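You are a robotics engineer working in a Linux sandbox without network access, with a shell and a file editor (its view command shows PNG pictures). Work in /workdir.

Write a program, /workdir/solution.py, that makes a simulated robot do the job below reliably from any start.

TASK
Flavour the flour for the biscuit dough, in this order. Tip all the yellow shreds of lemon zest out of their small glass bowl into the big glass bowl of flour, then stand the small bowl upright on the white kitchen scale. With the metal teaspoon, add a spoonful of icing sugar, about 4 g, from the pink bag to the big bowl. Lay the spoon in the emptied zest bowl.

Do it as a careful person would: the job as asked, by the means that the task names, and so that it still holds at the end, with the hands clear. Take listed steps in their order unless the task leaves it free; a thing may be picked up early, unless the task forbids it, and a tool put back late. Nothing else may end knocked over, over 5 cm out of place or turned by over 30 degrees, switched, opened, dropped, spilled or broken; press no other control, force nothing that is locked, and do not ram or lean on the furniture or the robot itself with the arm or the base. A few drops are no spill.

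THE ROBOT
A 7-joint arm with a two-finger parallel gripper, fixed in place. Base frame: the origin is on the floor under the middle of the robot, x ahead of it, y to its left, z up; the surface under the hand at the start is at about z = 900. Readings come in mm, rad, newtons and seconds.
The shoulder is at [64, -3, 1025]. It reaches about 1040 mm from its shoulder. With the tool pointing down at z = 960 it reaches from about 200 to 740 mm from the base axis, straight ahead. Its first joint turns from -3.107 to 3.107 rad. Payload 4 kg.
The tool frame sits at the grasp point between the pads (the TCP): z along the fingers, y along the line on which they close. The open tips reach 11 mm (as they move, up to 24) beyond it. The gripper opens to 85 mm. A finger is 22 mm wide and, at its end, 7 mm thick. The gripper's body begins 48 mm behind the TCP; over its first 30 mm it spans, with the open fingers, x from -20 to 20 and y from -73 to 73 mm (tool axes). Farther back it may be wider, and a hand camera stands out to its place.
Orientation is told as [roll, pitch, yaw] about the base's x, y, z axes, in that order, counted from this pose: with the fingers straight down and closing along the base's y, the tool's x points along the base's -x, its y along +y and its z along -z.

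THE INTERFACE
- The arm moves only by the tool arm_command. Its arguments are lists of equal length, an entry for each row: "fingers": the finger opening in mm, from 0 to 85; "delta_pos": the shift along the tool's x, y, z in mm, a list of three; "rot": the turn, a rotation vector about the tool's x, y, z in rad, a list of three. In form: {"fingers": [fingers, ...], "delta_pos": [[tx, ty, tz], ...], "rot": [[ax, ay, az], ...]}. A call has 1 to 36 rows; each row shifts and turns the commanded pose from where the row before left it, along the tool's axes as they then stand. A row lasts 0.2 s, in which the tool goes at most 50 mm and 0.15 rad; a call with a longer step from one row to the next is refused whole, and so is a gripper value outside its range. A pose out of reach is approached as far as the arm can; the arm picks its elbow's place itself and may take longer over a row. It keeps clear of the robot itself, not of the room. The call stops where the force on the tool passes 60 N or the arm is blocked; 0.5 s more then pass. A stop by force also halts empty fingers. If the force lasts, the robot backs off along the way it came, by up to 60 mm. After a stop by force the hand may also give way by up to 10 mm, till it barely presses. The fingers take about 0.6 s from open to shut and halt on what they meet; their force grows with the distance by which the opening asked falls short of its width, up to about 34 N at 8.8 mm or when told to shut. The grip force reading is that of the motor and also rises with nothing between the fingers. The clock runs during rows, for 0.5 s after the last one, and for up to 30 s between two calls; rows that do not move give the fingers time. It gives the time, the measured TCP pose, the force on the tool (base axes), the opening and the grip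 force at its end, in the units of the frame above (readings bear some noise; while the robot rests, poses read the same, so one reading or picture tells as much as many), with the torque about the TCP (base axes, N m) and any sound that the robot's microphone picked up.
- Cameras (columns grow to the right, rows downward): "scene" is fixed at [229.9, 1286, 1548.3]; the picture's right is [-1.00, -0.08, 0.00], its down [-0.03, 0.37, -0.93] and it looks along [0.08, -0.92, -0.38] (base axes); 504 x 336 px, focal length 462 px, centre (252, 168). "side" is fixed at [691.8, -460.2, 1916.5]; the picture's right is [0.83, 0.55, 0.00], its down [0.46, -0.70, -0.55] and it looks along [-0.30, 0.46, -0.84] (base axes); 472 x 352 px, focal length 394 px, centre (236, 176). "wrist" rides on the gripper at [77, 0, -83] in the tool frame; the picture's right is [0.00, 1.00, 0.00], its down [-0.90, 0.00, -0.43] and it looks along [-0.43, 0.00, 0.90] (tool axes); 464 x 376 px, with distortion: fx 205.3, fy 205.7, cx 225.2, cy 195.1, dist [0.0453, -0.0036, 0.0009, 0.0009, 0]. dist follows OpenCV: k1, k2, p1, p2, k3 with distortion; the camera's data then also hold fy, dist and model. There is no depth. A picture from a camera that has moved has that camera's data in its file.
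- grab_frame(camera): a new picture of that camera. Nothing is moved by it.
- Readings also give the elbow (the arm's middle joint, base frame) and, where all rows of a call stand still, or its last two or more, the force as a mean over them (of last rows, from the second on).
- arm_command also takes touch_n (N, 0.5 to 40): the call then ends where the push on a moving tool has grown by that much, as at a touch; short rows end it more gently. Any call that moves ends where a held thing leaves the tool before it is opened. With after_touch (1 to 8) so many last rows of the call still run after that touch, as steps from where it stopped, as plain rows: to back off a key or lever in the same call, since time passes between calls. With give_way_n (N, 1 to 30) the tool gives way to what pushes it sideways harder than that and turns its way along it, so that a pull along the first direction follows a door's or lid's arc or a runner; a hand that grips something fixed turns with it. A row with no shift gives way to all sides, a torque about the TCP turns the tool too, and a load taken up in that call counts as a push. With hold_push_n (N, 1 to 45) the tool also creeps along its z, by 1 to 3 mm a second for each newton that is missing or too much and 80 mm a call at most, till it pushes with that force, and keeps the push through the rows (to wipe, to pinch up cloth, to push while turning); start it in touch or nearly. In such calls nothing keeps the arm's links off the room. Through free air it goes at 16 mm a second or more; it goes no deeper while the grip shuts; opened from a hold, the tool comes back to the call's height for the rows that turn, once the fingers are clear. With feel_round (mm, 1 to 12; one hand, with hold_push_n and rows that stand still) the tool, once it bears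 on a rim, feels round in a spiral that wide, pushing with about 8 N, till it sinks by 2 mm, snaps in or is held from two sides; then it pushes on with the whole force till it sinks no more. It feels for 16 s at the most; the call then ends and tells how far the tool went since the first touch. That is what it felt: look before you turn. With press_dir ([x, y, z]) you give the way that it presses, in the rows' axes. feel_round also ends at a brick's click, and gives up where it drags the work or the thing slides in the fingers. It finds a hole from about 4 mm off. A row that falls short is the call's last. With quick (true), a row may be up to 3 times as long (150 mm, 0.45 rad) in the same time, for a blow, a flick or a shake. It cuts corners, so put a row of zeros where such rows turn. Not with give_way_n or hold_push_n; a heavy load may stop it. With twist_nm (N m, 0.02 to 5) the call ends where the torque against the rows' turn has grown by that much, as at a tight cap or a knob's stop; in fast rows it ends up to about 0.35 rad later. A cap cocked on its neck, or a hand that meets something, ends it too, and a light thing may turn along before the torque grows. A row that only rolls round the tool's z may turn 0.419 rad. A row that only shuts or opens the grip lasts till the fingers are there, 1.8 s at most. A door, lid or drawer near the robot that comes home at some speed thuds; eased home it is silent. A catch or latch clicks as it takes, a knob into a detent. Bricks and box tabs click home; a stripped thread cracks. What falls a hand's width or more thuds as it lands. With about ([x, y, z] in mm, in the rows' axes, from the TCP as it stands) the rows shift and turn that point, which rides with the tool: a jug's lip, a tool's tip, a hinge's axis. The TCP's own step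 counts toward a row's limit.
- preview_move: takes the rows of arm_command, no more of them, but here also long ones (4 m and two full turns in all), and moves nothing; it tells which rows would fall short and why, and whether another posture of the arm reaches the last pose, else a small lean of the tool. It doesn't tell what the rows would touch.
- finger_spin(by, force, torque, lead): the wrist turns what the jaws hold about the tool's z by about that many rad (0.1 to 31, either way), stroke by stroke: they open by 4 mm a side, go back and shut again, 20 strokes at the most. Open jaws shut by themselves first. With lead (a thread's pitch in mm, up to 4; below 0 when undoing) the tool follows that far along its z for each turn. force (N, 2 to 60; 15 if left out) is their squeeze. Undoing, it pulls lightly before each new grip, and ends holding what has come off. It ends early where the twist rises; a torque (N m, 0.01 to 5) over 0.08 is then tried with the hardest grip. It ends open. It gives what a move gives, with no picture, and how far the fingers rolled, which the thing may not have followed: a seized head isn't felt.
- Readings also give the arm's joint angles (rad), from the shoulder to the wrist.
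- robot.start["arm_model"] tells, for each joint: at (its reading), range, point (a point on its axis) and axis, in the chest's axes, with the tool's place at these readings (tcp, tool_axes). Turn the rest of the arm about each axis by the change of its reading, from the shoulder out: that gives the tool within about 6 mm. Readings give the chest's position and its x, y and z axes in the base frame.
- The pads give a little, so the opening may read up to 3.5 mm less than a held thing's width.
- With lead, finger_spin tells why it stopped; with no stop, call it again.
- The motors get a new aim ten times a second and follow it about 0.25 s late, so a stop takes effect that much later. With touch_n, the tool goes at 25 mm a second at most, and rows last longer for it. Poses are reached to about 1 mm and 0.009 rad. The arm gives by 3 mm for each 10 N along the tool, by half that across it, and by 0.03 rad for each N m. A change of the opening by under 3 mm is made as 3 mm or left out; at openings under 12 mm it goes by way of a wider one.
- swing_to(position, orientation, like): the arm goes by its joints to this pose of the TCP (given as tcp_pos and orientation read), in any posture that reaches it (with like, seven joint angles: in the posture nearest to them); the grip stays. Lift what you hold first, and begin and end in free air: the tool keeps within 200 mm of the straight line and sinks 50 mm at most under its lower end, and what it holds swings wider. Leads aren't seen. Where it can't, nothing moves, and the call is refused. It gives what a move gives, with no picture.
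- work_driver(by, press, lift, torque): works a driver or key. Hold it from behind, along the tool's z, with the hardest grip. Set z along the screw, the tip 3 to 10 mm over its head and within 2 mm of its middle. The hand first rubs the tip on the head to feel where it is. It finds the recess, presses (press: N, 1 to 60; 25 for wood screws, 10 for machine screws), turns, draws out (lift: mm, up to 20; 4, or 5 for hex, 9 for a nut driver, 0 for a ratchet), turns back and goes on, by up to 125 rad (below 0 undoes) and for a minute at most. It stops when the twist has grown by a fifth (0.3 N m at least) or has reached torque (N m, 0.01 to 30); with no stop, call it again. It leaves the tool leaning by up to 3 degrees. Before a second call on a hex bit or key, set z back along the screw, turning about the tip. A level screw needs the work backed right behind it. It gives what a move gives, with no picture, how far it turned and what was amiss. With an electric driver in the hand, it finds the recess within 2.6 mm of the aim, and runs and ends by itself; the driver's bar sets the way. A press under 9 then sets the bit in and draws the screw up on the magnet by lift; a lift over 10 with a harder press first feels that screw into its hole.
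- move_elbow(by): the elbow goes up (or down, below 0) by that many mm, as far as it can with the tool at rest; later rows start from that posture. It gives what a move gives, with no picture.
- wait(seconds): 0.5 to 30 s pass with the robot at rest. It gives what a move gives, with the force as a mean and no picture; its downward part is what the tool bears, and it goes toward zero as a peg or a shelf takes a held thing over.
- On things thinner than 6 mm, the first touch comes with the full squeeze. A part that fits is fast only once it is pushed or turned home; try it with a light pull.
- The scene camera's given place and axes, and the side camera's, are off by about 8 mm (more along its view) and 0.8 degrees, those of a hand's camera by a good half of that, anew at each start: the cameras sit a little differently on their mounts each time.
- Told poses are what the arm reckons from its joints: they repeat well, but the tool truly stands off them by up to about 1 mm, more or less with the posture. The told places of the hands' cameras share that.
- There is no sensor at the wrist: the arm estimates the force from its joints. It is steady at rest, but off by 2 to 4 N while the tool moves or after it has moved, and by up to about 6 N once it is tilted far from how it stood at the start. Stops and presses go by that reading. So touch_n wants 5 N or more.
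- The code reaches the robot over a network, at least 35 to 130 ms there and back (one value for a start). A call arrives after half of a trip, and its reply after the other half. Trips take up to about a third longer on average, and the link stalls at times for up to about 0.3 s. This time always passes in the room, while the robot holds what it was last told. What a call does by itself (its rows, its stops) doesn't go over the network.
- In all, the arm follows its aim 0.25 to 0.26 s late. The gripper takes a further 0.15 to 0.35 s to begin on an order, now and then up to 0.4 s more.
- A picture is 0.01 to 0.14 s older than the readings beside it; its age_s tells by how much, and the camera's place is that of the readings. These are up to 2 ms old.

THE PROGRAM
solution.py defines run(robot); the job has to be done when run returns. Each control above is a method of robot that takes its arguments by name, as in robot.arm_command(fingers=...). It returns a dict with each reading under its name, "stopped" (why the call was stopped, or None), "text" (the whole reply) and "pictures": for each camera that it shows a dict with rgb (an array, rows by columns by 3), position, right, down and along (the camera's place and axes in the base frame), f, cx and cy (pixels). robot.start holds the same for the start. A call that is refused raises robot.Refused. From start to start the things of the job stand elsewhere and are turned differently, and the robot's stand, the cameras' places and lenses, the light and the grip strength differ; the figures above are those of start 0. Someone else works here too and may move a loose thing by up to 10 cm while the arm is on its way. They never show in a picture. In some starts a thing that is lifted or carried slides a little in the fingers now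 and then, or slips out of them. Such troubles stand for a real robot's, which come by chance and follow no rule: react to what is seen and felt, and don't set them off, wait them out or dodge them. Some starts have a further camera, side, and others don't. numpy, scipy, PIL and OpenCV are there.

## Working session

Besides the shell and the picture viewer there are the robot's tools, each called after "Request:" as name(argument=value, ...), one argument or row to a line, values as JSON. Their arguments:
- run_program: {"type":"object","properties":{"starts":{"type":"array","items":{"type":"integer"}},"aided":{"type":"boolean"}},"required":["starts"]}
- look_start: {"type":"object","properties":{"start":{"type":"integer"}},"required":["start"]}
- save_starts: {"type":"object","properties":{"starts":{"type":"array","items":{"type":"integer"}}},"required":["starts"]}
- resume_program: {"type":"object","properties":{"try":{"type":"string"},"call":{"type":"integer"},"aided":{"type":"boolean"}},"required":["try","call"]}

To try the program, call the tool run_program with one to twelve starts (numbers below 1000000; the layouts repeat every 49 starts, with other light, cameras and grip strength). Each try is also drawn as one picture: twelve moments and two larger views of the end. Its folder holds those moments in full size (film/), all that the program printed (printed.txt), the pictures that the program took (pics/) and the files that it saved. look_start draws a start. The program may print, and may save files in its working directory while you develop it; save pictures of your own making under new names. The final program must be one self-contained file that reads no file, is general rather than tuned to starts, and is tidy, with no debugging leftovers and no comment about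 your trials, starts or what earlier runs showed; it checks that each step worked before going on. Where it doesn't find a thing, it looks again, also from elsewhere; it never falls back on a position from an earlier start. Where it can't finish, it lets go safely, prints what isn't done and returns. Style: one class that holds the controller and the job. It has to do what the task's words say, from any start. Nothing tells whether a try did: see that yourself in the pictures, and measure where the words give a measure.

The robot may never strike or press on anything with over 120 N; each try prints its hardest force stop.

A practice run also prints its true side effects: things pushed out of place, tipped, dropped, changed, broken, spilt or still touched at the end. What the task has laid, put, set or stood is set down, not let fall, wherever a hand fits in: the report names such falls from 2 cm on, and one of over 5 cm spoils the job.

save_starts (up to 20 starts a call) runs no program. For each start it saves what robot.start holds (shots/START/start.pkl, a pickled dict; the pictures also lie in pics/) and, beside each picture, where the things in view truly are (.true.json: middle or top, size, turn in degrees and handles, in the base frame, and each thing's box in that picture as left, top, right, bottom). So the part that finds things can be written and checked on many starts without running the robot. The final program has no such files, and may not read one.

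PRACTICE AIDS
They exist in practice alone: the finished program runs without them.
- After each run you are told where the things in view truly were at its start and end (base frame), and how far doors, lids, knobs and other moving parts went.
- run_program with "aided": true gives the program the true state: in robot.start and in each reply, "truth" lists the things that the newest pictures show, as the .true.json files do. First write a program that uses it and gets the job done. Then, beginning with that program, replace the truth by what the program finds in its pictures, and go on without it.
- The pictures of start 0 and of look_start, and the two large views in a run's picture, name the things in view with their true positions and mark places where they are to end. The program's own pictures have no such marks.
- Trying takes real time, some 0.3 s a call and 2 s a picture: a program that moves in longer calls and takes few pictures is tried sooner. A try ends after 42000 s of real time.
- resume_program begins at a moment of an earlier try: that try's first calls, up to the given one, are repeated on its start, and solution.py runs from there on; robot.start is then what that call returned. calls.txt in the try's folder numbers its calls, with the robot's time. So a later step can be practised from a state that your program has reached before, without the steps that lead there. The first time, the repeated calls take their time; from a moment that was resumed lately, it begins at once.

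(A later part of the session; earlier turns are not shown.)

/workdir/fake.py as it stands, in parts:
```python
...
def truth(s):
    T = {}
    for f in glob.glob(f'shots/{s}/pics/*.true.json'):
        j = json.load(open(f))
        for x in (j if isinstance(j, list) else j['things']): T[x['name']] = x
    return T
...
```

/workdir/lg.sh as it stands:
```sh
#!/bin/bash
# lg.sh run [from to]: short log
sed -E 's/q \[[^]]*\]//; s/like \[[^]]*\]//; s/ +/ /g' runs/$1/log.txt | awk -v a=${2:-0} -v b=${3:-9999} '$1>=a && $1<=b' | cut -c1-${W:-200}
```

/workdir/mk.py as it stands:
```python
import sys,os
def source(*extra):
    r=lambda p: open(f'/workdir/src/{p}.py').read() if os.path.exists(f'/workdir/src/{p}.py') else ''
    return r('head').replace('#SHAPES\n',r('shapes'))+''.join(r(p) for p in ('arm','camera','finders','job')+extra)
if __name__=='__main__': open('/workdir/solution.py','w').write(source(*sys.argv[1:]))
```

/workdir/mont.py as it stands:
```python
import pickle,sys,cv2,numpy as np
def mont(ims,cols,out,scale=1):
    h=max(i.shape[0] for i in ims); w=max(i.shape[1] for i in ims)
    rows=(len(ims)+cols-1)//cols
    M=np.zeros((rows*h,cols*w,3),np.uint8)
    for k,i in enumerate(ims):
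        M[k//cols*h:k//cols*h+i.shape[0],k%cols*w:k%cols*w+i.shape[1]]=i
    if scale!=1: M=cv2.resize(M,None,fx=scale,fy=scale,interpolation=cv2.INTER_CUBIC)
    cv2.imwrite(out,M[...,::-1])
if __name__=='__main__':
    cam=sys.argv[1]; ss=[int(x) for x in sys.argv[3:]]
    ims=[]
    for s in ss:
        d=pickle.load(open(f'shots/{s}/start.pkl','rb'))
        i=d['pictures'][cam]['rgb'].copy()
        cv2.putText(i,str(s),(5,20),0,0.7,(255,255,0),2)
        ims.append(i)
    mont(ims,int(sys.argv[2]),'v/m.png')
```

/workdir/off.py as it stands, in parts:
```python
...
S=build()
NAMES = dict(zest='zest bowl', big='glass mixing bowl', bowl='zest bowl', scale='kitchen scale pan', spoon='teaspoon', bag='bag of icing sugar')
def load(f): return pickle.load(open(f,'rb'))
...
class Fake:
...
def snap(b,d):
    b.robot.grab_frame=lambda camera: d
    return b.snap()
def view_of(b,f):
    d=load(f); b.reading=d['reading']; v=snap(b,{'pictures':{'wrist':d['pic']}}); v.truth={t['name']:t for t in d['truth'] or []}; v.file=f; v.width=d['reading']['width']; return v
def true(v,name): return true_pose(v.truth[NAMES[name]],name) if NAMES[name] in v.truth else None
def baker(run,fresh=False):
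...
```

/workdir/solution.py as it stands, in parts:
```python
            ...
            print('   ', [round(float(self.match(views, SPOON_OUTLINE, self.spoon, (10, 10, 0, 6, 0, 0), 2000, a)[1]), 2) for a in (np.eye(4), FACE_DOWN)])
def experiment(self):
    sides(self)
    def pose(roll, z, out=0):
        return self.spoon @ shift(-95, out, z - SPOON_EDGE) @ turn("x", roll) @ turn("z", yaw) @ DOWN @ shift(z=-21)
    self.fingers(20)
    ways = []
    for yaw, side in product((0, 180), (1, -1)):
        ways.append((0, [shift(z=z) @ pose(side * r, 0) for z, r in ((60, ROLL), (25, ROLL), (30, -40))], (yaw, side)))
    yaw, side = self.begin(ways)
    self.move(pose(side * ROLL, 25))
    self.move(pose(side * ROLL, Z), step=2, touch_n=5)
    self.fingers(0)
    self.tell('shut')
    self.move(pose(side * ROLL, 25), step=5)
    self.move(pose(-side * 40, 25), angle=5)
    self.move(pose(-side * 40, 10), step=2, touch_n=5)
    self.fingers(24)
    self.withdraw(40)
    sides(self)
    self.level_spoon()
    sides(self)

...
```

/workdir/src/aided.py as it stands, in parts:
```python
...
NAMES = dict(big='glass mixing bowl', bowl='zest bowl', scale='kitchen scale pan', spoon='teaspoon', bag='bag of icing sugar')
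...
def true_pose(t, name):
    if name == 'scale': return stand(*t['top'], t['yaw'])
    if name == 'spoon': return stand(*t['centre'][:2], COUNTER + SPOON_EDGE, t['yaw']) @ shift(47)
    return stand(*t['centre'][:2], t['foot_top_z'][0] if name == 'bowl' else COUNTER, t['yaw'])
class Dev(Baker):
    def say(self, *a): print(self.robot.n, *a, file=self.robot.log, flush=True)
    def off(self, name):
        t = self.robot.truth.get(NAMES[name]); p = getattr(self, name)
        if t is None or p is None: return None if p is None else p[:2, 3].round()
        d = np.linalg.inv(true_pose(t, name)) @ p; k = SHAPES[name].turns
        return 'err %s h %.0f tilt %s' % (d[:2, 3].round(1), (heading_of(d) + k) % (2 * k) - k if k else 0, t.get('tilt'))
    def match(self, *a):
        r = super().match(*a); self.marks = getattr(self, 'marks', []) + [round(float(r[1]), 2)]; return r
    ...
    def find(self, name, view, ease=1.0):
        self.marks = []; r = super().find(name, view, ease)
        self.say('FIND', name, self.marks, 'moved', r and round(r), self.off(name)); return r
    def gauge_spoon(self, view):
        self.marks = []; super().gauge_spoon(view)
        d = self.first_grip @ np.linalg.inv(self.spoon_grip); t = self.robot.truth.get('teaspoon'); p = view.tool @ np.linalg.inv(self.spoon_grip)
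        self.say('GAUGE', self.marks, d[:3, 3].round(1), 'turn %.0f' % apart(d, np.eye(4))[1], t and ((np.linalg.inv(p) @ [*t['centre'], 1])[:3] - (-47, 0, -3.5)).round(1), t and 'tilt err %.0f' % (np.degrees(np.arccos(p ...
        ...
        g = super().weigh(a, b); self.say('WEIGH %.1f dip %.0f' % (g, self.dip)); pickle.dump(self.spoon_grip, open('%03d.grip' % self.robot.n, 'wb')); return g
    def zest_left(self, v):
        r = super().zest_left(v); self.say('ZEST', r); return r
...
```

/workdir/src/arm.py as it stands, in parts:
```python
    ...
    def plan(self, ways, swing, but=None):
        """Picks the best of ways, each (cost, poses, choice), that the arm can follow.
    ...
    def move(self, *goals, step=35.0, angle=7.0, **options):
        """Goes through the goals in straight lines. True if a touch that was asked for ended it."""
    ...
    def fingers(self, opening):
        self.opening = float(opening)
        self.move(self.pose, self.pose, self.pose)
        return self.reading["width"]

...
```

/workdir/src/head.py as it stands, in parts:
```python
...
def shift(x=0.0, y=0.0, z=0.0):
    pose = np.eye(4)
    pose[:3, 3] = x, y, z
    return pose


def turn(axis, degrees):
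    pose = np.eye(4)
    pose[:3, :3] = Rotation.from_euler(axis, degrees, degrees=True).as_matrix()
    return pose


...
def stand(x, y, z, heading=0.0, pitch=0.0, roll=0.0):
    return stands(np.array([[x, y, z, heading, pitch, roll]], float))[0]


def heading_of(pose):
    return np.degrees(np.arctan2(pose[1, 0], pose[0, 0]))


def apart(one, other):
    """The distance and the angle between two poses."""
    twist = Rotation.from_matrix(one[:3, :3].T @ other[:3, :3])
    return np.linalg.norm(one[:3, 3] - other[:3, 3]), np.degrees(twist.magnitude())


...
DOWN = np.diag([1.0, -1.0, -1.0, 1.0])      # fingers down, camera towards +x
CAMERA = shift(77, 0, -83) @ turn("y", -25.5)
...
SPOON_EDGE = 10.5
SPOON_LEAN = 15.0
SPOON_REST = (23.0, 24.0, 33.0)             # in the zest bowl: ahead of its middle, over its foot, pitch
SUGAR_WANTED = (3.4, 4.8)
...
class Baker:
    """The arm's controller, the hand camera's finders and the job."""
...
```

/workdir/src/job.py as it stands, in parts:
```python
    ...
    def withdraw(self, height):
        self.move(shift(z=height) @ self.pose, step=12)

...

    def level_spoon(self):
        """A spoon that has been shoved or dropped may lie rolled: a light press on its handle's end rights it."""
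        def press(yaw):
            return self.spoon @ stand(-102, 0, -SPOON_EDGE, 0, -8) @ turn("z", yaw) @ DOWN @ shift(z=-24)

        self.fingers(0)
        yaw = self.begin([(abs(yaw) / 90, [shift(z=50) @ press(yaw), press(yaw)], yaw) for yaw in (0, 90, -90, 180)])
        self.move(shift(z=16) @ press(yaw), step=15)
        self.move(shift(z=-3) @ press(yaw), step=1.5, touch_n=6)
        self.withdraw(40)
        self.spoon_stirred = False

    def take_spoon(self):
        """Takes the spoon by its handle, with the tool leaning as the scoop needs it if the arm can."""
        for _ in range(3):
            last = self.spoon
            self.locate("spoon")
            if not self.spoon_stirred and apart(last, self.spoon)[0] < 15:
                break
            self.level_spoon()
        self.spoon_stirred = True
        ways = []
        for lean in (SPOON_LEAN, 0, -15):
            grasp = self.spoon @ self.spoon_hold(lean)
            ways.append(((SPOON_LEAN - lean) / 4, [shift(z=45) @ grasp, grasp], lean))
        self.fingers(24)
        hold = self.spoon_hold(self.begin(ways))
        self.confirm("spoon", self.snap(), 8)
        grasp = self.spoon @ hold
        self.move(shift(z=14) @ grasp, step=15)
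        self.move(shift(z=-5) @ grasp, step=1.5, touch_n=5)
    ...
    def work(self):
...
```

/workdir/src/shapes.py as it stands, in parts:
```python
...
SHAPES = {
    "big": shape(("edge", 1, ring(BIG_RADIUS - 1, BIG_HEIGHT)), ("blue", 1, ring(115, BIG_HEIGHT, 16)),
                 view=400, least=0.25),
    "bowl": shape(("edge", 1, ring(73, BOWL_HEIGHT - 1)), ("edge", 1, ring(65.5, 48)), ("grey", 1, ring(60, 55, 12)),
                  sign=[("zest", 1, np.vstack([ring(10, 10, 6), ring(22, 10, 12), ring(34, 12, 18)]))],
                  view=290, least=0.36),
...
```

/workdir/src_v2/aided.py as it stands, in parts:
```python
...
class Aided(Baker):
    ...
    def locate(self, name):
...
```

View /workdir/v/fl.png

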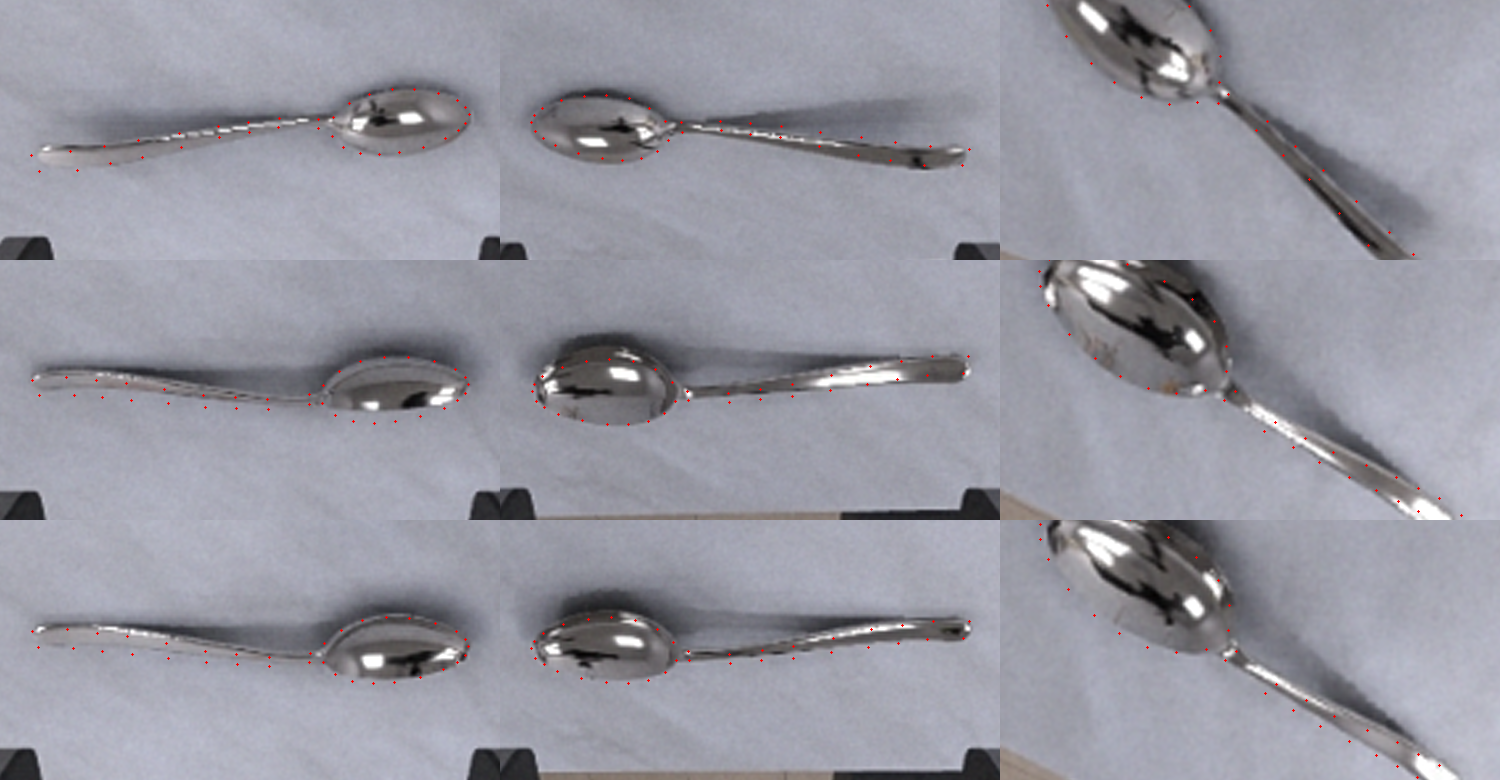

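```bash
cd /workdir && ls runs/030_start12/*.pkl | xargs -n1 basename | cut -c1-30 | tr '\n' ' '; cat > t/fl.py <<'E'
import sys; sys.path.insert(0,'/workdir')
from off import *
b=baker('028_start12')
FACE_DOWN = S.shift(-47, 0, -2.5) @ S.turn("y", 4) @ S.turn("x", 180) @ S.shift(47, 0, 3.5)
fs=sorted(glob.glob('runs/030_start12/[0-9]*.pkl'))
for f in fs:
    v=view_of(b,f)
    if 'locate' in f: top=v; b.spoon=true(v,'spoon'); b.find('spoon',v); continue
    if 'sides' not in f: continue
    T=S.SHAPES['spoon']
    out=[]
    for views,sp in (([v],(8,8,0,1.5,0,0)),([v,top],(8,8,0,4,0,0))):
        out.append([round(float(b.match(views,T,b.spoon,sp,1000,S.shift(47)@S.shift(-47)@a)[1]),2) for a in (np.eye(4),FACE_DOWN)])
    p,m=b.match([v],T,b.spoon,(15,15,0,20,0,0),3000)
    print(os.path.basename(f)[:3],v.truth['teaspoon']['tilt'],out,'dh %.1f'%S.apart(p,b.spoon)[1],round(m,2))
E
python t/fl.py
```

```text
005_experiment.sides.locate.lo 009_experiment.sides.tell.pkl 013_experiment.sides.tell.pkl 018_experiment.sides.tell.pkl 022_experiment.sides.tell.pkl 030__run_module_as_main.experi 041_experiment.sides.locate.lo 045_experiment.sides.tell.pkl 049_experiment.sides.tell.pkl 053_experiment.sides.tell.pkl 057_experiment.sides.tell.pkl 069_experiment.sides.locate.lo 073_experiment.sides.tell.pkl 077_experiment.sides.tell.pkl 081_experiment.sides.tell.pkl 085_experiment.sides.tell.pkl cal.pkl 009 176 [[0.51, 0.59], [0.48, 0.6]] dh 0.2 0.55
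013 176 [[0.57, 0.64], [0.49, 0.64]] dh 13.2 0.57
018 176 [[0.5, 0.56], [0.51, 0.6]] dh 3.2 0.51
022 176 [[0.53, 0.63], [0.51, 0.64]] dh 4.9 0.55
045 18 [[0.57, 0.46], [0.57, 0.54]] dh 2.3 0.57
049 18 [[0.57, 0.49], [0.61, 0.52]] dh 2.9 0.58
053 18 [[0.56, 0.48], [0.6, 0.54]] dh 2.0 0.56
057 18 [[0.57, 0.49], [0.59, 0.55]] dh 1.2 0.57
073 5 [[0.57, 0.48], [0.58, 0.52]] dh 2.7 0.58
077 5 [[0.61, 0.5], [0.6, 0.51]] dh 0.6 0.61
081 5 [[0.61, 0.49], [0.63, 0.54]] dh 0.9 0.61
085 5 [[0.55, 0.5], [0.57, 0.52]] dh 4.5 0.55
```

```bash
cd /workdir && python - <<'E'
p='src/job.py'; s=open(p).read()
old=s[s.index('    def level_spoon(self):'):s.index('        self.spoon_stirred = True\n        ways = []')]
new='''    def turn_spoon_over(self):
        """Pinched aslant, the flat handle snaps on edge; rolled on from there, the spoon comes to lie face up."""
        ways = []
        for side, yaw, lean, nearer in product((-1, 1), (0, 180), (0, -20, 20), (0, 0.12)):
            pinch, drop = (self.spoon @ stand(-95, 0, -SPOON_EDGE, 0, 0, side * roll) @ turn("y", lean)
                           @ turn("z", yaw) @ DOWN @ shift(z=-21) for roll in (32, -40))
            drop[:2, 3] *= 1 - nearer
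            ways.append((abs(lean) / 30 + 5 * nearer,
                         [shift(z=60) @ pinch, shift(z=30) @ pinch, shift(z=35) @ drop], (pinch, drop)))
        self.fingers(20)
        pinch, drop = self.begin(ways)
        self.move(shift(z=25) @ pinch)
        self.move(shift(z=9) @ pinch, step=2, touch_n=5)
        self.fingers(0)
        self.move(shift(z=25) @ pinch, shift(z=25) @ drop, step=10, angle=5)
        self.move(shift(z=10) @ drop, step=2, touch_n=5)
        self.fingers(24)
        self.withdraw(40)

    def level_spoon(self):
        """A light press on its handle's end rights a spoon that lies rolled."""
        ways = []
        for yaw, lean in product((0, 90, -90, 180), (0, -20, 20, 35)):
            press = (self.spoon @ stand(-102, 0, 11 * abs(np.sin(np.radians(lean))) - SPOON_EDGE, 0, lean - 8)
                     @ turn("z", yaw) @ DOWN @ shift(z=-24))
            ways.append((abs(yaw) / 90 + abs(lean) / 8, [shift(z=50) @ press, shift(z=16) @ press], press))
        self.fingers(0)
        press = self.begin(ways)
        self.move(shift(z=16) @ press, step=15)
        self.move(shift(z=-3) @ press, step=1.5, touch_n=6)
        self.withdraw(40)
        self.spoon_stirred = False

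    def take_spoon(self):
        """Takes the spoon by its handle, with the tool leaning as the scoop needs it if the arm can.

        A spoon that has been shoved or dropped is first made to lie face up and level.
        """
        for _ in range(5):
            last = self.spoon
            self.locate("spoon")
            self.spoon_stirred = self.spoon_stirred or apart(last, self.spoon)[0] > 15
            if not self.spoon_stirred:
                break
            if self.spoon_face_down():
                self.turn_spoon_over()
            else:
                self.level_spoon()
'''
s=s.replace(old,new); open(p,'w').write(s)
p='src/finders.py'; s=open(p).read()
s=s.replace('''    def gauge_spoon(self, view):''','''    def spoon_face_down(self):
        """Seen aslant from the side, the handle of a spoon that lies face down slopes the other way."""
        camera = turn("y", 45) @ shift(z=180) @ DOWN @ np.linalg.inv(CAMERA)
        self.begin([(abs(abs(yaw) - 90) / 45, [self.spoon @ stand(-47, 0, 0, yaw) @ camera], None)
                    for yaw in (-135, -90, -45, 45, 90, 135)])
        view = self.snap()
        up, down = (self.match([view], SHAPES["spoon"], self.spoon, (8, 8, 0, 1.5, 0, 0), 1000, lie)[1]
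                    for lie in (np.eye(4), FACE_DOWN))
        return down > up

    def gauge_spoon(self, view):''')
open(p,'w').write(s)
p='src/head.py'; s=open(p).read()
s=s.replace('''SPOON_LEAN = 15.0
''','''FACE_DOWN = stand(-47, 0, -2.5, 0, 4, 180) @ shift(47, 0, 3.5)
SPOON_LEAN = 15.0
''')
open(p,'w').write(s)
p='src/aided.py'; s=open(p).read()
s=s.replace('''    def zest_left(''','''    def spoon_face_down(self):
        self.marks = []; r = super().spoon_face_down(); self.say('FACEDOWN', r, self.marks, self.off('spoon')); return r
    def zest_left(''',1)
open(p,'w').write(s)
E
cat > t/feas.py <<'E'
import sys; sys.path.insert(0,'/workdir')
from off import *
from multiprocessing import Pool
class Stop(Exception): pass
def one(k):
    r=np.random.default_rng(k); n=k%49
    st=load(f'shots/{n}/start.pkl'); b=S.Baker(Fake(st))
    import json
    tr={}
    for f in glob.glob(f'shots/{n}/pics/*.true.json'):
        j=json.load(open(f)); j=j if isinstance(j,list) else j.get('things',j)
        for t in j: tr[t['name']]=t
    for nm in S.SHAPES: setattr(b,nm,true_pose(tr[NAMES[nm]],nm) if NAMES[nm] in tr else None)
    if any(getattr(b,nm) is None for nm in S.SHAPES): return None
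    b.spare_place=tuple(b.bowl[:2,3]); b.bowl=S.shift(*b.scale[:3,3])
    c=(b.spoon@S.shift(-47))[:2,3]+r.uniform(-70,70,2)
    if np.hypot(*(c-b.big[:2,3]))<215: return None
    b.spoon=S.stand(*c,900+S.SPOON_EDGE,r.uniform(-180,180))@S.shift(47)
    b.fingers=lambda w: None; b.locate=lambda n: None
    def begin(ways,but=None):
        poses,ch,_=b.plan(ways,True,but); raise Stop([i for i,w in enumerate(ways) if w[1] is poses][0])
    b.begin=begin; out=[]
    for fn in (b.spoon_face_down,b.turn_spoon_over,b.level_spoon,b.take_spoon):
        try: fn()
        except Stop as e: out.append(e.args[0])
        except RuntimeError: out.append(None)
    return k,c.round(),round(S.heading_of(b.spoon)),out
if __name__=='__main__':
    R=[x for x in Pool(2).map(one,range(300)) if x]
    print(len(R),[sum(r[3][i] is None for r in R) for i in range(4)])
    for r in R:
        if None in r[3]: print(r)
E
export OMP_NUM_THREADS=1 OPENBLAS_NUM_THREADS=1; time python t/feas.py
```

```text
300 [0, 32, 2, 2]
(10, array([518., 416.]), 118, [4, None, 0, 0])
(13, array([507., 418.]), 112, [4, None, 0, 0])
(32, array([433., 414.]), -44, [1, None, 0, 0])
(40, array([348., 483.]), 159, [4, None, 0, 0])
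(42, array([423., 400.]), 129, [4, None, 0, 0])
(57, array([485., 406.]), 123, [4, None, 0, 0])
(69, array([483., 533.]), 131, [4, None, 0, 0])
(70, array([427., 522.]), -64, [1, None, 2, 1])
(79, array([442., 464.]), 152, [4, None, 0, 0])
(93, array([453., 483.]), -15, [1, None, 0, 0])
(118, array([532., 590.]), -80, [1, None, None, None])
(119, array([508., 523.]), 115, [4, None, 0, 0])
(128, array([405., 520.]), -24, [1, None, 0, 0])
(133, array([450., 409.]), -50, [1, None, 0, 0])
(155, array([433., 456.]), -50, [1, None, 0, 0])
(157, array([421., 508.]), -38, [1, None, 0, 0])
(159, array([444., 402.]), -50, [1, None, 0, 0])
(160, array([464., 381.]), -52, [1, None, 0, 0])
(170, array([422., 561.]), 129, [4, None, 0, 0])
(179, array([540., 466.]), 166, [4, None, 2, 1])
(186, array([489., 368.]), 134, [4, None, 0, 0])
(216, array([531., 561.]), -53, [1, None, None, None])
(221, array([395., 464.]), 145, [4, None, 0, 0])
(226, array([407., 552.]), 162, [4, None, 0, 0])
(252, array([496., 475.]), 110, [4, None, 0, 0])
(261, array([430., 408.]), 139, [4, None, 0, 0])
(264, array([434., 458.]), -55, [1, None, 0, 0])
(266, array([403., 486.]), 149, [4, None, 0, 0])
(268, array([447., 500.]), 149, [4, None, 0, 0])
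(270, array([385., 544.]), -6, [1, None, 0, 0])
(288, array([449., 415.]), 150, [4, None, 0, 0])
(293, array([545., 427.]), -73, [1, None, 2, 1])
real	0m18.207s
user	0m35.504s
sys	0m0.208s
```

```bash
cd /workdir && sed -i 's/(0, -20, 20), (0, 0.12)):/(0, -20, 20), (0, 0.12, 0.25)):/; s/for lean in (SPOON_LEAN, 0, -15):/for lean in (SPOON_LEAN, 0, -15, -27):/' src/job.py && export OMP_NUM_THREADS=1 OPENBLAS_NUM_THREADS=1; python t/feas.py; cat > src/x_job.py <<'E'
def experiment(self):
    self.work()
E
python mkres.py 028_start12 157 x_job "Res.spoon_stirred=True"; sed -i 's/^def experiment(self):/def experiment(self):\n    self.spoon_stirred=True/' solution.py
```

```text
300 [0, 3, 2, 1]
(69, array([483., 533.]), 131, [4, None, 0, 0])
(118, array([532., 590.]), -80, [1, 35, None, 3])
(128, array([405., 520.]), -24, [1, None, 0, 0])
(216, array([531., 561.]), -53, [1, None, None, None])
```

Request:
resume_program(
  try="028_start12",
  call=157,
  aided=true,
)

```text
start 12: the program ran to its end; ended at 566 s after 141 calls; force stops 0; side effects: none; picture: runs/031_start12/film.png
truly, at the start (base frame, mm): zest bowl middle [440.0, 80.0, 933.0], turned -90.0 degrees; glass mixing bowl middle [530.0, -180.0, 959.0], turned -90.0 degrees; kitchen scale pan top [703.0, 56.0, 918.0], turned -87.0 degrees; teaspoon middle [401.0, 391.0, 907.0], turned 86.0 degrees; bag of icing sugar middle [470.0, -410.0, 969.0], turned -90.0 degrees; kitchen scale tare button middle [602.0, -4.0, 919.0], slid to -0.0 (shut 0.0, open 2.0)
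truly, at the end (base frame, mm): zest bowl middle [703.0, 58.0, 951.0], turned -114.0 degrees; glass mixing bowl middle [530.0, -180.0, 959.0], turned -90.0 degrees; kitchen scale pan top [703.0, 56.0, 918.0], turned -87.0 degrees; teaspoon middle [717.0, 44.0, 960.0], turned 136.0 degrees; bag of icing sugar middle [470.0, -410.0, 969.0], turned -90.0 degrees; kitchen scale middle [685.0, 55.0, 909.0], turned -87.0 degrees; kitchen scale tare button middle [602.0, -4.0, 919.0], slid to -0.0 (shut 0.0, open 2.0); filling bowl middle [900.0, 0.0, 927.0], turned -90.0 degrees; pastry brush middle [700.0, 260.0, 906.0], turned -2.0 degrees; icing bowl middle [905.0, 145.0, 927.0], turned -90.0 degrees; ring biscuit middle [848.0, 340.0, 909.0], turned -5.0 degrees; round biscuit middle [890.0, 316.0, 909.0], turned -90.0 degrees; biscuit dough middle [650.0, 400.0, 912.0]; lid middle [1080.0, 135.0, 1145.0], turned -80.0 degrees; open bag of flour middle [1075.0, 0.0, 994.0], turned -96.0 degrees; egg yolk middle [884.0, -286.0, 912.0]
truly, parts that move: kitchen scale tare button slides from 0 (shut) to 2 (open) mm: -0 at the start, -0 to -0 on the way, -0 at the end; top baking unit drawer slides from 0 (shut) to 475 (open) mm: 0 at the start, 0 to 0 on the way, 0 at the end; right baking cupboard door turns from 0 (shut) to 108 (open) degrees: 0 at the start, 0 to 0 on the way, 0 at the end; cooker front left knob turns from 180 (shut) to 0 (open) degrees: 180 at the start, 180 to 180 on the way, 180 at the end
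Done.
```

```bash
cd /workdir && W=150 ./lg.sh 031_start12 | grep -E "^[0-9]+ [A-Z]"
```

```text
4 FIND big [0.74, 0.74] moved 1 err [ 1. -0.] h 0 tilt 0
7 FIND bag [0.58, 0.58] moved 3 err [ 0.9 -2.5] h 2 tilt 0
12 FIND spoon [0.64, 0.64] moved 1 err [ 0.2 -0.6] h -1 tilt 176
17 FACEDOWN True [0.56, 0.65] err [ 0.2 -0.6] h -1 tilt 176
34 FIND spoon [0.61, 0.66] moved 14 err [1.6 0.8] h 1 tilt 13
38 FACEDOWN False [0.54, 0.46] err [1.6 0.8] h 1 tilt 13
50 FIND spoon [0.24, 0.56] moved 62 err [10.4 -0.7] h -3 tilt 13
54 FIND spoon [0.64, 0.64] moved 10 err [ 0.5 -0.8] h -0 tilt 13
59 FACEDOWN False [0.58, 0.5] err [ 0.5 -0.8] h -0 tilt 13
71 FIND spoon [0.67, 0.67] moved 2 err [ 2.7 -0.3] h -1 tilt 5
76 FIND spoon [0.63, 0.63] moved 2 err [ 1.2 -1.4] h -1 tilt 5
80 FIND spoon [0.47, 0.47] moved 0 err [ 0.9 -1.4] h -1 tilt 5
83 GAUGE [0.3] [ 0.2 -1. -0.7] turn 1 [-0.8 0.4 0.7] tilt err -3
88 FIND bag [0.41, 0.41] moved 2 err [-0.9 -0.8] h 0 tilt 0
88 GAUGE [0.39] [-2.9 -0.6 -0.5] turn 2 [-0.1 0.3 0.2] tilt err 1
93 WEIGH 2.9 dip 77
97 FIND bag [0.5, 0.5] moved 2 err [ 0.2 -2.1] h 2 tilt 0
97 GAUGE [0.4] [-3.1 -0.4 -1.9] turn 3 [-0.1 0.4 -0. ] tilt err 3
102 WEIGH 3.2 dip 75
106 FIND bag [0.47, 0.47] moved 2 err [-0.6 -0.7] h -0 tilt 0
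106 GAUGE [0.45] [-5.2 -0.1 1.2] turn 0 [ 0.2 0.2 -0. ] tilt err -0
115 FIND bag [0.43, 0.43] moved 1 err [-0.5 -1.2] h 1 tilt 0
115 GAUGE [0.4] [-11.8 -0.3 -1. ] turn 1 [-0.4 -0.4 1. ] tilt err -0
120 WEIGH 3.8 dip 73
122 FIND big [0.36, 0.38] moved 2 err [-0.8 -0.3] h 0 tilt 0
126 WEIGH 3.7 dip 73
130 FIND bowl [0.52, 0.51] moved 1 err [-0.6 -0.2] h 0 tilt 0
130 GAUGE [0.48] [-14.3 -0.7 -1.4] turn 3 [-1.1 0.8 -1.4] tilt err 2
140 FIND bowl [0.72, 0.72] moved 1 err [-0.2 -0.7] h 0 tilt 0
140 INBOWL True [0.39]
```

Request:
run_program(
  starts=[],
)

```text
refused: 1 to 12 whole numbers below 1000000
```

```bash
cd /workdir && python mk.py aided; cat > sm.sh <<'E'
#!/bin/bash
# sm.sh PREFIX: one-line summaries
for d in runs/$1_*; do echo -n "$(basename $d): "; grep -hE "^[0-9]+ (WEIGH|FACEDOWN|ZEST|INBOWL)" $d/log.txt | awk '{if($2=="WEIGH") printf "%s@%s ",$3,$5; else if($2=="ZEST") printf "Z%s ",substr($3,1,1); else if ($2=="FACEDOWN") printf "FD%s%s%s(%s) ",substr($3,1,1),$4,$5,$NF; else printf "IB%s ",$4}'; 
grep -hE "^[0-9]+ FIND" $d/log.txt | sed -E 's/[][,]/ /g' | awk '{m=($4>$5)?$4:$5; if(!($3 in lo)||m<lo[$3]) lo[$3]=m} END{for(k in lo) printf "%s%.2f ",k,lo[k]}'; grep -hE "^[0-9]+ GAUGE" $d/log.txt | sed -E 's/[][,]/ /g' | awk 'BEGIN{l=1}{if($3<l)l=$3} END{print "gauge" l}'; done
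E
chmod +x sm.sh; ./sm.sh 028
```

```text
028_start12: ZT ZF ZF bag0.55 scale0.41 spoon0.43 big0.37 bowl0.45 gauge0.17
028_start20: ZF bag0.55 scale0.45 spoon0.48 big0.29 bowl0.47 gauge0.37
028_start25: ZF 4.5@77 3.3@77 IB[0.24] bag0.45 scale0.44 spoon0.52 big0.28 bowl0.47 gauge0.4
028_start26: ZF 3.6@77 2.9@77 IB[0.28] bag0.46 scale0.51 spoon0.47 big0.35 bowl0.45 gauge0.33
```

Request:
run_program(
  starts=[20,28,34,37,38,39],
  aided=true,
)

```text
start 20: the program ran to its end; ended at 392 s after 194 calls; force stops 0; side effects: none; picture: runs/032_start20/film.png
truly, at the start (base frame, mm): zest bowl middle [440.0, 130.0, 933.0], turned -90.0 degrees; glass mixing bowl middle [530.0, -130.0, 959.0], turned -90.0 degrees; kitchen scale pan top [703.0, 106.0, 918.0], turned -87.0 degrees; teaspoon middle [472.0, 529.0, 907.0], turned -171.0 degrees; bag of icing sugar middle [440.0, -342.0, 969.0], turned 17.0 degrees; kitchen scale tare button middle [602.0, 45.0, 919.0], slid to -0.0 (shut 0.0, open 2.0)
truly, at the end (base frame, mm): zest bowl middle [712.0, 113.0, 951.0], turned -145.0 degrees; glass mixing bowl middle [530.0, -130.0, 959.0], turned -90.0 degrees; kitchen scale pan top [703.0, 106.0, 918.0], turned -87.0 degrees; teaspoon middle [726.0, 122.0, 959.0], turned -149.0 degrees; bag of icing sugar middle [440.0, -342.0, 969.0], turned 17.0 degrees; kitchen scale middle [685.0, 105.0, 909.0], turned -87.0 degrees; kitchen scale tare button middle [602.0, 45.0, 919.0], slid to -0.0 (shut 0.0, open 2.0); pastry brush middle [700.0, 310.0, 906.0], turned -2.0 degrees; icing bowl middle [905.0, 195.0, 927.0], turned -90.0 degrees; filling bowl middle [900.0, 50.0, 927.0], turned -90.0 degrees; biscuit dough middle [650.0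, 450.0, 912.0]; ring biscuit middle [848.0, 390.0, 909.0], turned -5.0 degrees; round biscuit middle [890.0, 366.0, 909.0], turned -90.0 degrees; ring biscuit middle [848.0, 439.0, 909.0], turned -22.0 degrees; biscuit plate middle [890.0, 415.0, 912.0], turned -90.0 degrees; lid middle [1080.0, 185.0, 1145.0], turned -80.0 degrees
truly, parts that move: kitchen scale tare button slides from 0 (shut) to 2 (open) mm: -0 at the start, -0 to -0 on the way, -0 at the end; top baking unit drawer slides from 0 (shut) to 475 (open) mm: 0 at the start, 0 to 0 on the way, 0 at the end; cooker front left knob turns from 180 (shut) to 0 (open) degrees: 180 at the start, 180 to 180 on the way, 180 at the end
Setback: the spoon has moved
114 swing_to REFUSED it found no way there; nothing moved [ 0.32  0.13  0.02  1.22 -0.04  1.72 -0.03] add_sugar/set_spoon_down/begin/swing
Setback: stopped in row 6: the held thing left the tool; the commanded pose is now the measured one
Done.

start 28: the program ran to its end; ended at 205 s after 103 calls; force stops 0; side effects: none; picture: runs/032_start28/film.png
truly, at the start (base frame, mm): zest bowl middle [330.0, 105.0, 933.0], turned 3.0 degrees; glass mixing bowl middle [480.0, -130.0, 959.0], turned -90.0 degrees; kitchen scale pan top [653.0, 106.0, 918.0], turned -87.0 degrees; teaspoon middle [388.0, 428.0, 907.0], turned 20.0 degrees; bag of icing sugar middle [403.0, -337.0, 969.0], turned -172.0 degrees
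truly, at the end (base frame, mm): zest bowl middle [662.0, 115.0, 951.0], turned -60.0 degrees; glass mixing bowl middle [480.0, -130.0, 959.0], turned -90.0 degrees; kitchen scale pan top [653.0, 106.0, 918.0], turned -87.0 degrees; teaspoon middle [676.0, 123.0, 959.0], turned -150.0 degrees; bag of icing sugar middle [403.0, -337.0, 969.0], turned -172.0 degrees; kitchen scale middle [635.0, 105.0, 909.0], turned -87.0 degrees; kitchen scale tare button middle [552.0, 45.0, 919.0], slid to -0.0 (shut 0.0, open 2.0); pastry brush middle [650.0, 310.0, 906.0], turned -2.0 degrees; icing bowl middle [855.0, 195.0, 927.0], turned -90.0 degrees; filling bowl middle [850.0, 50.0, 927.0], turned -90.0 degrees; ring biscuit middle [798.0, 390.0, 909.0], turned -5.0 degrees; round biscuit middle [840.0, 366.0, 909.0], turned -90.0 degrees; biscuit dough middle [600.0, 450.0, 912.0]; ring biscuit middle [798.0, 439.0, 909.0], turned -22.0 degrees; biscuit plate middle [840.0, 415.0, 912.0], turned -90.0 degrees; round biscuit middle [882.0, 390.0, 909.0], turned -74.0 degrees
truly, parts that move: kitchen scale tare button slides from 0 (shut) to 2 (open) mm: -0 at the start, -0 to -0 on the way, -0 at the end; cooker front left knob turns from 180 (shut) to 0 (open) degrees: 180 at the start, 180 to 180 on the way, 180 at the end
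Done.

start 34: the program ran to its end; ended at 369 s after 206 calls; force stops 0; side effects: none; picture: runs/032_start34/film.png
truly, at the start (base frame, mm): zest bowl middle [345.0, 195.0, 933.0], turned -107.0 degrees; glass mixing bowl middle [480.0, -130.0, 959.0], turned -90.0 degrees; kitchen scale pan top [653.0, 106.0, 918.0], turned -87.0 degrees; teaspoon middle [380.0, 411.0, 907.0], turned 40.0 degrees; bag of icing sugar middle [321.0, -317.0, 969.0], turned 7.0 degrees; kitchen scale tare button middle [552.0, 45.0, 919.0], slid to -0.0 (shut 0.0, open 2.0); kitchen scale middle [635.0, 105.0, 909.0], turned -87.0 degrees
truly, at the end (base frame, mm): zest bowl middle [660.0, 112.0, 951.0], turned 173.0 degrees; glass mixing bowl middle [480.0, -130.0, 959.0], turned -90.0 degrees; kitchen scale pan top [653.0, 106.0, 918.0], turned -87.0 degrees; teaspoon middle [674.0, 119.0, 959.0], turned -150.0 degrees; bag of icing sugar middle [321.0, -317.0, 969.0], turned 7.0 degrees; kitchen scale middle [635.0, 105.0, 909.0], turned -87.0 degrees; kitchen scale tare button middle [552.0, 45.0, 919.0], slid to -0.0 (shut 0.0, open 2.0); pastry brush middle [650.0, 310.0, 906.0], turned -2.0 degrees; icing bowl middle [855.0, 195.0, 927.0], turned -90.0 degrees; filling bowl middle [850.0, 50.0, 927.0], turned -90.0 degrees; ring biscuit middle [798.0, 390.0, 909.0], turned -5.0 degrees; round biscuit middle [840.0, 366.0, 909.0], turned -90.0 degrees; biscuit dough middle [600.0, 450.0, 912.0]; ring biscuit middle [798.0, 439.0, 909.0], turned -22.0 degrees; biscuit plate middle [840.0, 415.0, 912.0], turned -90.0 degrees; round biscuit middle [882.0, 390.0, 909.0], turned -74.0 degrees
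truly, parts that move: kitchen scale tare button slides from 0 (shut) to 2 (open) mm: -0 at the start, -0 to -0 on the way, -0 at the end; cooker front left knob turns from 180 (shut) to 0 (open) degrees: 180 at the start, 180 to 180 on the way, 180 at the end
Setback: stopped in row 5: the held thing left the tool; the commanded pose is now the measured one
Setback: stopped in row 5: the held thing left the tool; the commanded pose is now the measured one
Done.

start 37: the program ran to its end; ended at 221 s after 105 calls; force stops 0; side effects: none; picture: runs/032_start37/film.png
truly, at the start (base frame, mm): zest bowl middle [390.0, 80.0, 933.0], turned -90.0 degrees; glass mixing bowl middle [480.0, -180.0, 959.0], turned -90.0 degrees; kitchen scale pan top [653.0, 56.0, 918.0], turned -87.0 degrees; teaspoon middle [347.0, 369.0, 907.0], turned 94.0 degrees; bag of icing sugar middle [293.0, -279.0, 969.0], turned 85.0 degrees; kitchen scale tare button middle [552.0, -4.0, 919.0], slid to -0.0 (shut 0.0, open 2.0)
truly, at the end (base frame, mm): zest bowl middle [661.0, 63.0, 951.0], turned -144.0 degrees; glass mixing bowl middle [480.0, -180.0, 959.0], turned -90.0 degrees; kitchen scale pan top [653.0, 56.0, 918.0], turned -87.0 degrees; teaspoon middle [675.0, 48.0, 960.0], turned 135.0 degrees; bag of icing sugar middle [293.0, -279.0, 969.0], turned 85.0 degrees; kitchen scale middle [635.0, 55.0, 909.0], turned -87.0 degrees; kitchen scale tare button middle [552.0, -4.0, 919.0], slid to -0.0 (shut 0.0, open 2.0); filling bowl middle [850.0, 0.0, 927.0], turned -90.0 degrees; icing bowl middle [855.0, 145.0, 927.0], turned -90.0 degrees; pastry brush middle [650.0, 260.0, 906.0], turned -2.0 degrees; lid middle [1030.0, 135.0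, 1145.0], turned -80.0 degrees; round biscuit middle [840.0, 316.0, 909.0], turned -90.0 degrees; ring biscuit middle [798.0, 340.0, 909.0], turned -5.0 degrees; open bag of flour middle [1025.0, 0.0, 994.0], turned -96.0 degrees; amaretto bottle middle [1030.0, 135.0, 1026.0], turned -80.0 degrees; biscuit dough middle [600.0, 400.0, 912.0]
truly, parts that move: kitchen scale tare button slides from 0 (shut) to 2 (open) mm: -0 at the start, -0 to -0 on the way, -0 at the end; top baking unit drawer slides from 0 (shut) to 475 (open) mm: 0 at the start, 0 to 0 on the way, 0 at the end; right baking cupboard door turns from 0 (shut) to 108 (open) degrees: 0 at the start, 0 to 0 on the way, 0 at the end
Done.

start 38: the program ran to its end; ended at 482 s after 246 calls; force stops 0; side effects: none; picture: runs/032_start38/film.png
truly, at the start (base frame, mm): zest bowl middle [361.0, 95.0, 933.0], turned 91.0 degrees; glass mixing bowl middle [480.0, -130.0, 959.0], turned -90.0 degrees; kitchen scale pan top [653.0, 106.0, 918.0], turned -87.0 degrees; teaspoon middle [388.0, 427.0, 907.0], turned -160.0 degrees; bag of icing sugar middle [283.0, -178.0, 969.0], turned 109.0 degrees; kitchen scale tare button middle [552.0, 46.0, 919.0], slid to -0.0 (shut 0.0, open 2.0); kitchen scale middle [635.0, 105.0, 909.0], turned -87.0 degrees
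truly, at the end (base frame, mm): zest bowl middle [673.0, 111.0, 951.0], turned 9.0 degrees; glass mixing bowl middle [480.0, -130.0, 959.0], turned -90.0 degrees; kitchen scale pan top [653.0, 106.0, 918.0], turned -87.0 degrees; teaspoon middle [685.0, 100.0, 959.0], turned 134.0 degrees; bag of icing sugar middle [283.0, -178.0, 969.0], turned 109.0 degrees; kitchen scale middle [635.0, 105.0, 909.0], turned -87.0 degrees; kitchen scale tare button middle [552.0, 46.0, 919.0], slid to -0.0 (shut 0.0, open 2.0); filling bowl middle [850.0, 50.0, 927.0], turned -90.0 degrees; icing bowl middle [855.0, 195.0, 927.0], turned -90.0 degrees; pastry brush middle [650.0, 310.0, 906.0], turned -2.0 degrees; lid middle [1030.0, 185.0, 1145.0], turned -80.0 degrees; open bag of flour middle [1025.0, 50.0, 994.0], turned -96.0 degrees; round biscuit middle [840.0, 366.0, 909.0], turned -90.0 degrees; ring biscuit middle [798.0, 390.0, 909.0], turned -5.0 degrees; amaretto bottle middle [1030.0, 185.0, 1026.0], turned -80.0 degrees; egg yolk middle [868.0, -221.0, 912.0]
truly, parts that move: kitchen scale tare button slides from 0 (shut) to 2 (open) mm: -0 at the start, -0 to -0 on the way, -0 at the end; top baking unit drawer slides from 0 (shut) to 475 (open) mm: 0 at the start, 0 to 0 on the way, 0 at the end
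Setback: stopped in row 7: the held thing left the tool; the commanded pose is now the measured one
Setback: stopped in row 5: the held thing left the tool; the commanded pose is now the measured one
Done.

start 39: the program ran to its end; ended at 274 s after 139 calls; force stops 0; side effects: none; picture: runs/032_start39/film.png
truly, at the start (base frame, mm): zest bowl middle [390.0, 80.0, 933.0], turned -90.0 degrees; glass mixing bowl middle [480.0, -180.0, 959.0], turned -90.0 degrees; kitchen scale pan top [653.0, 56.0, 918.0], turned -87.0 degrees; teaspoon middle [482.0, 349.0, 907.0], turned -75.0 degrees; bag of icing sugar middle [335.0, -379.0, 969.0], turned -95.0 degrees; kitchen scale tare button middle [552.0, -5.0, 919.0], slid to -0.0 (shut 0.0, open 2.0); kitchen scale middle [635.0, 55.0, 909.0], turned -87.0 degrees
truly, at the end (base frame, mm): zest bowl middle [664.0, 76.0, 951.0], turned -126.0 degrees; glass mixing bowl middle [480.0, -180.0, 959.0], turned -90.0 degrees; kitchen scale pan top [653.0, 56.0, 918.0], turned -87.0 degrees; teaspoon middle [674.0, 64.0, 959.0], turned 133.0 degrees; bag of icing sugar middle [335.0, -379.0, 969.0], turned -95.0 degrees; kitchen scale middle [635.0, 55.0, 909.0], turned -87.0 degrees; kitchen scale tare button middle [552.0, -5.0, 919.0], slid to -0.0 (shut 0.0, open 2.0); filling bowl middle [850.0, 0.0, 927.0], turned -90.0 degrees; icing bowl middle [855.0, 145.0, 927.0], turned -90.0 degrees; pastry brush middle [650.0, 260.0, 906.0], turned -2.0 degrees; lid middle [1030.0, 135.0, 1145.0], turned -80.0 degrees; ring biscuit middle [798.0, 340.0, 909.0], turned -5.0 degrees; round biscuit middle [840.0, 316.0, 909.0], turned -90.0 degrees; open bag of flour middle [1025.0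, 0.0, 994.0], turned -96.0 degrees; amaretto bottle middle [1030.0, 135.0, 1026.0], turned -80.0 degrees; biscuit dough middle [600.0, 400.0, 912.0]
truly, parts that move: kitchen scale tare button slides from 0 (shut) to 2 (open) mm: -0 at the start, -0 to -0 on the way, -0 at the end; cooker front left knob turns from 180 (shut) to 0 (open) degrees: 180 at the start, 180 to 180 on the way, 180 at the end
Setback: the spoon has moved
Done.
```

```bash
cd /workdir; ./sm.sh 032; for r in 032_start20 032_start34 032_start38; do echo == $r; W=125 ./lg.sh $r | grep -E "FIND spoon|GAUGE|FACEDOWN|left the tool|take_spoon/fingers/move" | grep -v " w 24" | sed -E 's/F \[[^]]*\]//; s/the held thing left the tool.*/LEFT/' | cut -c1-95; done
```

```text
032_start20: ZF FDF[0.53,0.46](18) FDF[0.6,0.52](13) 4.6@77 4.5@77 IB[0.27] bag0.46 scale0.44 spoon0.38 big0.35 bowl0.48 gauge0.31
032_start28: ZF 3.8@77 3.7@77 IB[0.27] bag0.48 scale0.46 spoon0.57 big0.34 bowl0.50 gauge0.4
032_start34: ZF FDF[0.62,0.46](0) FDF[0.55,0.45](5) 3.4@77 3.4@77 IB[0.22] bag0.45 scale0.40 spoon0.49 big0.30 bowl0.43 gauge0.41
032_start37: ZF 3.6@77 2.5@77 IB[0.38] bag0.48 scale0.42 spoon0.50 big0.29 bowl0.47 gauge0.26
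032_start38: ZF FDF[0.54,0.45](18) FDT[0.54,0.63](176) FDF[0.6,0.47](18) 3.8@77 3.9@77 IB[0.32] bag0.38 scale0.39 spoon0.44 big0.25 bowl0.45 gauge0.39
032_start39: ZF FDF[0.57,0.51](13) 4.4@77 3.1@77 IB[0.29] bag0.49 scale0.47 spoon0.47 big0.29 bowl0.45 gauge0.4
== 032_start20
62 FIND spoon [0.62, 0.62] moved 2 err [-0.4 1.8] h 1 tilt 0
67 FIND spoon [0.2, 0.47] moved 72 err [ 5.2 10.1] h -1 tilt 18
81 FIND spoon [0.52, 0.56] moved 16 err [1.3 0.7] h -1 tilt 18
85 FACEDOWN False [0.53, 0.46] err [1.3 0.7] h -1 tilt 18
99 FIND spoon [0.58, 0.58] moved 3 err [1.5 1.3] h 0 tilt 0
100 arm_c t214 [ 419. 514. 1062.]  w 23.5 add_sugar/take_spoon/fingers/move
105 FIND spoon [0.54, 0.54] moved 1 err [0.5 2.2] h 0 tilt 0
109 FIND spoon [0.38, 0.38] moved 0 err [0.9 2.2] h 1 tilt 0
110 arm_c t229 [514. 611. 926.]  w 7.1 add_sugar/take_spoon/fingers/move
112 GAUGE [0.31] [ 1. -0.5 2. ] turn 1 [-1.7 -0.6 -0.7] tilt err -1
116 arm_c t245 [ 423. 124. 1052.]  w 0.0 stopped in row 6: LEFT
137 FIND spoon [0.67, 0.67] moved 3 err [ 0.6 -2. ] h 0 tilt 13
141 FACEDOWN False [0.6, 0.52] err [ 0.6 -2. ] h 0 tilt 13
153 FIND spoon [0.67, 0.67] moved 1 err [ 1.8 -1.3] h -1 tilt 0
158 FIND spoon [0.66, 0.66] moved 1 err [ 1.1 -2.3] h -1 tilt 0
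162 FIND spoon [0.54, 0.54] moved 1 err [ 0.7 -2.9] h -1 tilt 0
163 arm_c t327 [396. 110. 926.]  w 8.2 add_sugar/take_spoon/fingers/move
165 GAUGE [0.47] [ 0.3 -0.9 0.4] turn 1 [-1.1 0.8 -0.7] tilt err 1
169 GAUGE [0.47] [1.1 0.4 0.7] turn 1 [-2.5 -0.8 -0.8] tilt err 1
184 GAUGE [0.49] [-3.4 0.1 0.4] turn 1 [-2.5 -0.2 0.6] tilt err -1
== 032_start34
61 FIND spoon [0.65, 0.65] moved 2 err [0.4 1.7] h -0 tilt 0
66 FIND spoon [0.66, 0.66] moved 1 err [0.2 0.5] h -0 tilt 0
70 FIND spoon [0.52, 0.52] moved 0 err [0.3 0.3] h -0 tilt 0
71 arm_c t138 [355. 391. 926.]  w 8.0 add_sugar/take_spoon/fingers/move
73 GAUGE [0.42] [ 0.2 -0.2 -1.3] turn 1 [-0.8 -1. 1.3] tilt err 0
74 arm_c t142 [ 355. 390. 1074.]  w 0.0 stopped in row 5: LEFT
96 FIND spoon [0.66, 0.66] moved 3 err [1. 1.1] h -0 tilt 0
101 FACEDOWN False [0.62, 0.46] err [1. 1.1] h -0 tilt 0
113 FIND spoon [0.67, 0.67] moved 1 err [0.5 2.1] h -0 tilt 5
118 FIND spoon [0.67, 0.67] moved 0 err [0.6 1.7] h -0 tilt 5
122 FIND spoon [0.55, 0.55] moved 2 err [ 0.3 -0.1] h -1 tilt 5
123 arm_c t220 [329. 373. 926.]  w 8.0 add_sugar/take_spoon/fingers/move
124 arm_c t221 [328. 373. 961.]  w 0.0 stopped in row 5: LEFT
147 FIND spoon [0.63, 0.63] moved 2 err [0.8 1. ] h -1 tilt 5
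152 FACEDOWN False [0.55, 0.45] err [0.8 1. ] h -1 tilt 5
164 FIND spoon [0.63, 0.63] moved 1 err [0.7 1.4] h -1 tilt 0
165 arm_c t294 [ 363. 393. 1062.]  w 23.6 add_sugar/take_spoon/fingers/move
169 FIND spoon [0.62, 0.62] moved 1 err [0.4 0. ] h -1 tilt 0
173 FIND spoon [0.49, 0.49] moved 1 err [ 0.4 -0.5] h 0 tilt 0
174 arm_c t305 [320. 370. 926.]  w 8.4 add_sugar/take_spoon/fingers/move
176 GAUGE [0.41] [1.2 0.2 0.1] turn 1 [-0.8 -0.7 1. ] tilt err 1
181 GAUGE [0.42] [-3.4 1.1 -7.3] turn 4 [-0.2 -0.4 1.9] tilt err -3
196 GAUGE [0.45] [ -7.4 0.8 -13.6] turn 12 [-0.7 0.6 0.9] tilt err -2
== 032_start38
76 FIND spoon [0.63, 0.63] moved 2 err [ 0.3 -0.8] h 0 tilt 0
77 arm_c t155 [ 320. 385. 1062.]  w 23.8 add_sugar/take_spoon/fingers/move
81 FIND spoon [0.62, 0.62] moved 0 err [ 0.7 -0.6] h -0 tilt 0
85 FIND spoon [0.44, 0.44] moved 0 err [ 0.7 -0.7] h -0 tilt 0
86 arm_c t174 [418. 438. 926.]  w 7.9 add_sugar/take_spoon/fingers/move
88 GAUGE [0.43] [ 0. -0.4 -0.5] turn 0 [-0.9 0.3 0. ] tilt err 0
89 arm_c t178 [ 418. 438. 1126.]  w 0.0 stopped in row 7: LEFT
110 FIND spoon [0.63, 0.63] moved 1 err [-0. -1.7] h -1 tilt 18
115 FACEDOWN False [0.54, 0.45] err [-0. -1.7] h -1 tilt 18
128 FIND spoon [0.48, 0.48] moved 4 err [1. 0.4] h 1 tilt 0
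133 FIND spoon [0.54, 0.54] moved 2 err [ 0.2 -1. ] h 1 tilt 0
137 FIND spoon [0.44, 0.44] moved 0 err [ 0.4 -0.9] h 0 tilt 0
138 arm_c t273 [480. 470. 924.]  w 7.9 add_sugar/take_spoon/fingers/move
139 arm_c t275 [480. 470. 960.]  w 0.0 stopped in row 5: LEFT
162 FIND spoon [0.6, 0.6] moved 2 err [-1.8 -0.5] h -0 tilt 176
167 FACEDOWN True [0.54, 0.63] err [-1.8 -0.5] h -0 tilt 176
183 FIND spoon [0.3, 0.64] moved 82 err [ 0. -2.2] h -2 tilt 18
187 FIND spoon [0.65, 0.65] moved 1 err [ 0.4 -1.3] h -1 tilt 18
191 FACEDOWN False [0.6, 0.47] err [ 0.4 -1.3] h -1 tilt 18
203 FIND spoon [0.59, 0.59] moved 4 err [1.1 0.8] h 1 tilt 0
204 arm_c t404 [ 380. 358. 1062.]  w 23.8 add_sugar/take_spoon/fingers/move
208 FIND spoon [0.6, 0.6] moved 1 err [ 0.3 -0.2] h 0 tilt 0
212 FIND spoon [0.48, 0.48] moved 0 err [ 0.1 -0.6] h 0 tilt 0
213 arm_c t418 [429. 413. 926.]  w 7.9 add_sugar/take_spoon/fingers/move
215 GAUGE [0.42] [ 0.9 -1. -0.8] turn 2 [-0.7 1.3 -0.4] tilt err 2
220 GAUGE [0.39] [ 0.4 -1.1 0.6] turn 1 [-0.6 0.3 -1.4] tilt err 1
235 GAUGE [0.52] [-6.4 -0.2 -1.4] turn 0 [-1. 1.2 0.4] tilt err -1
```

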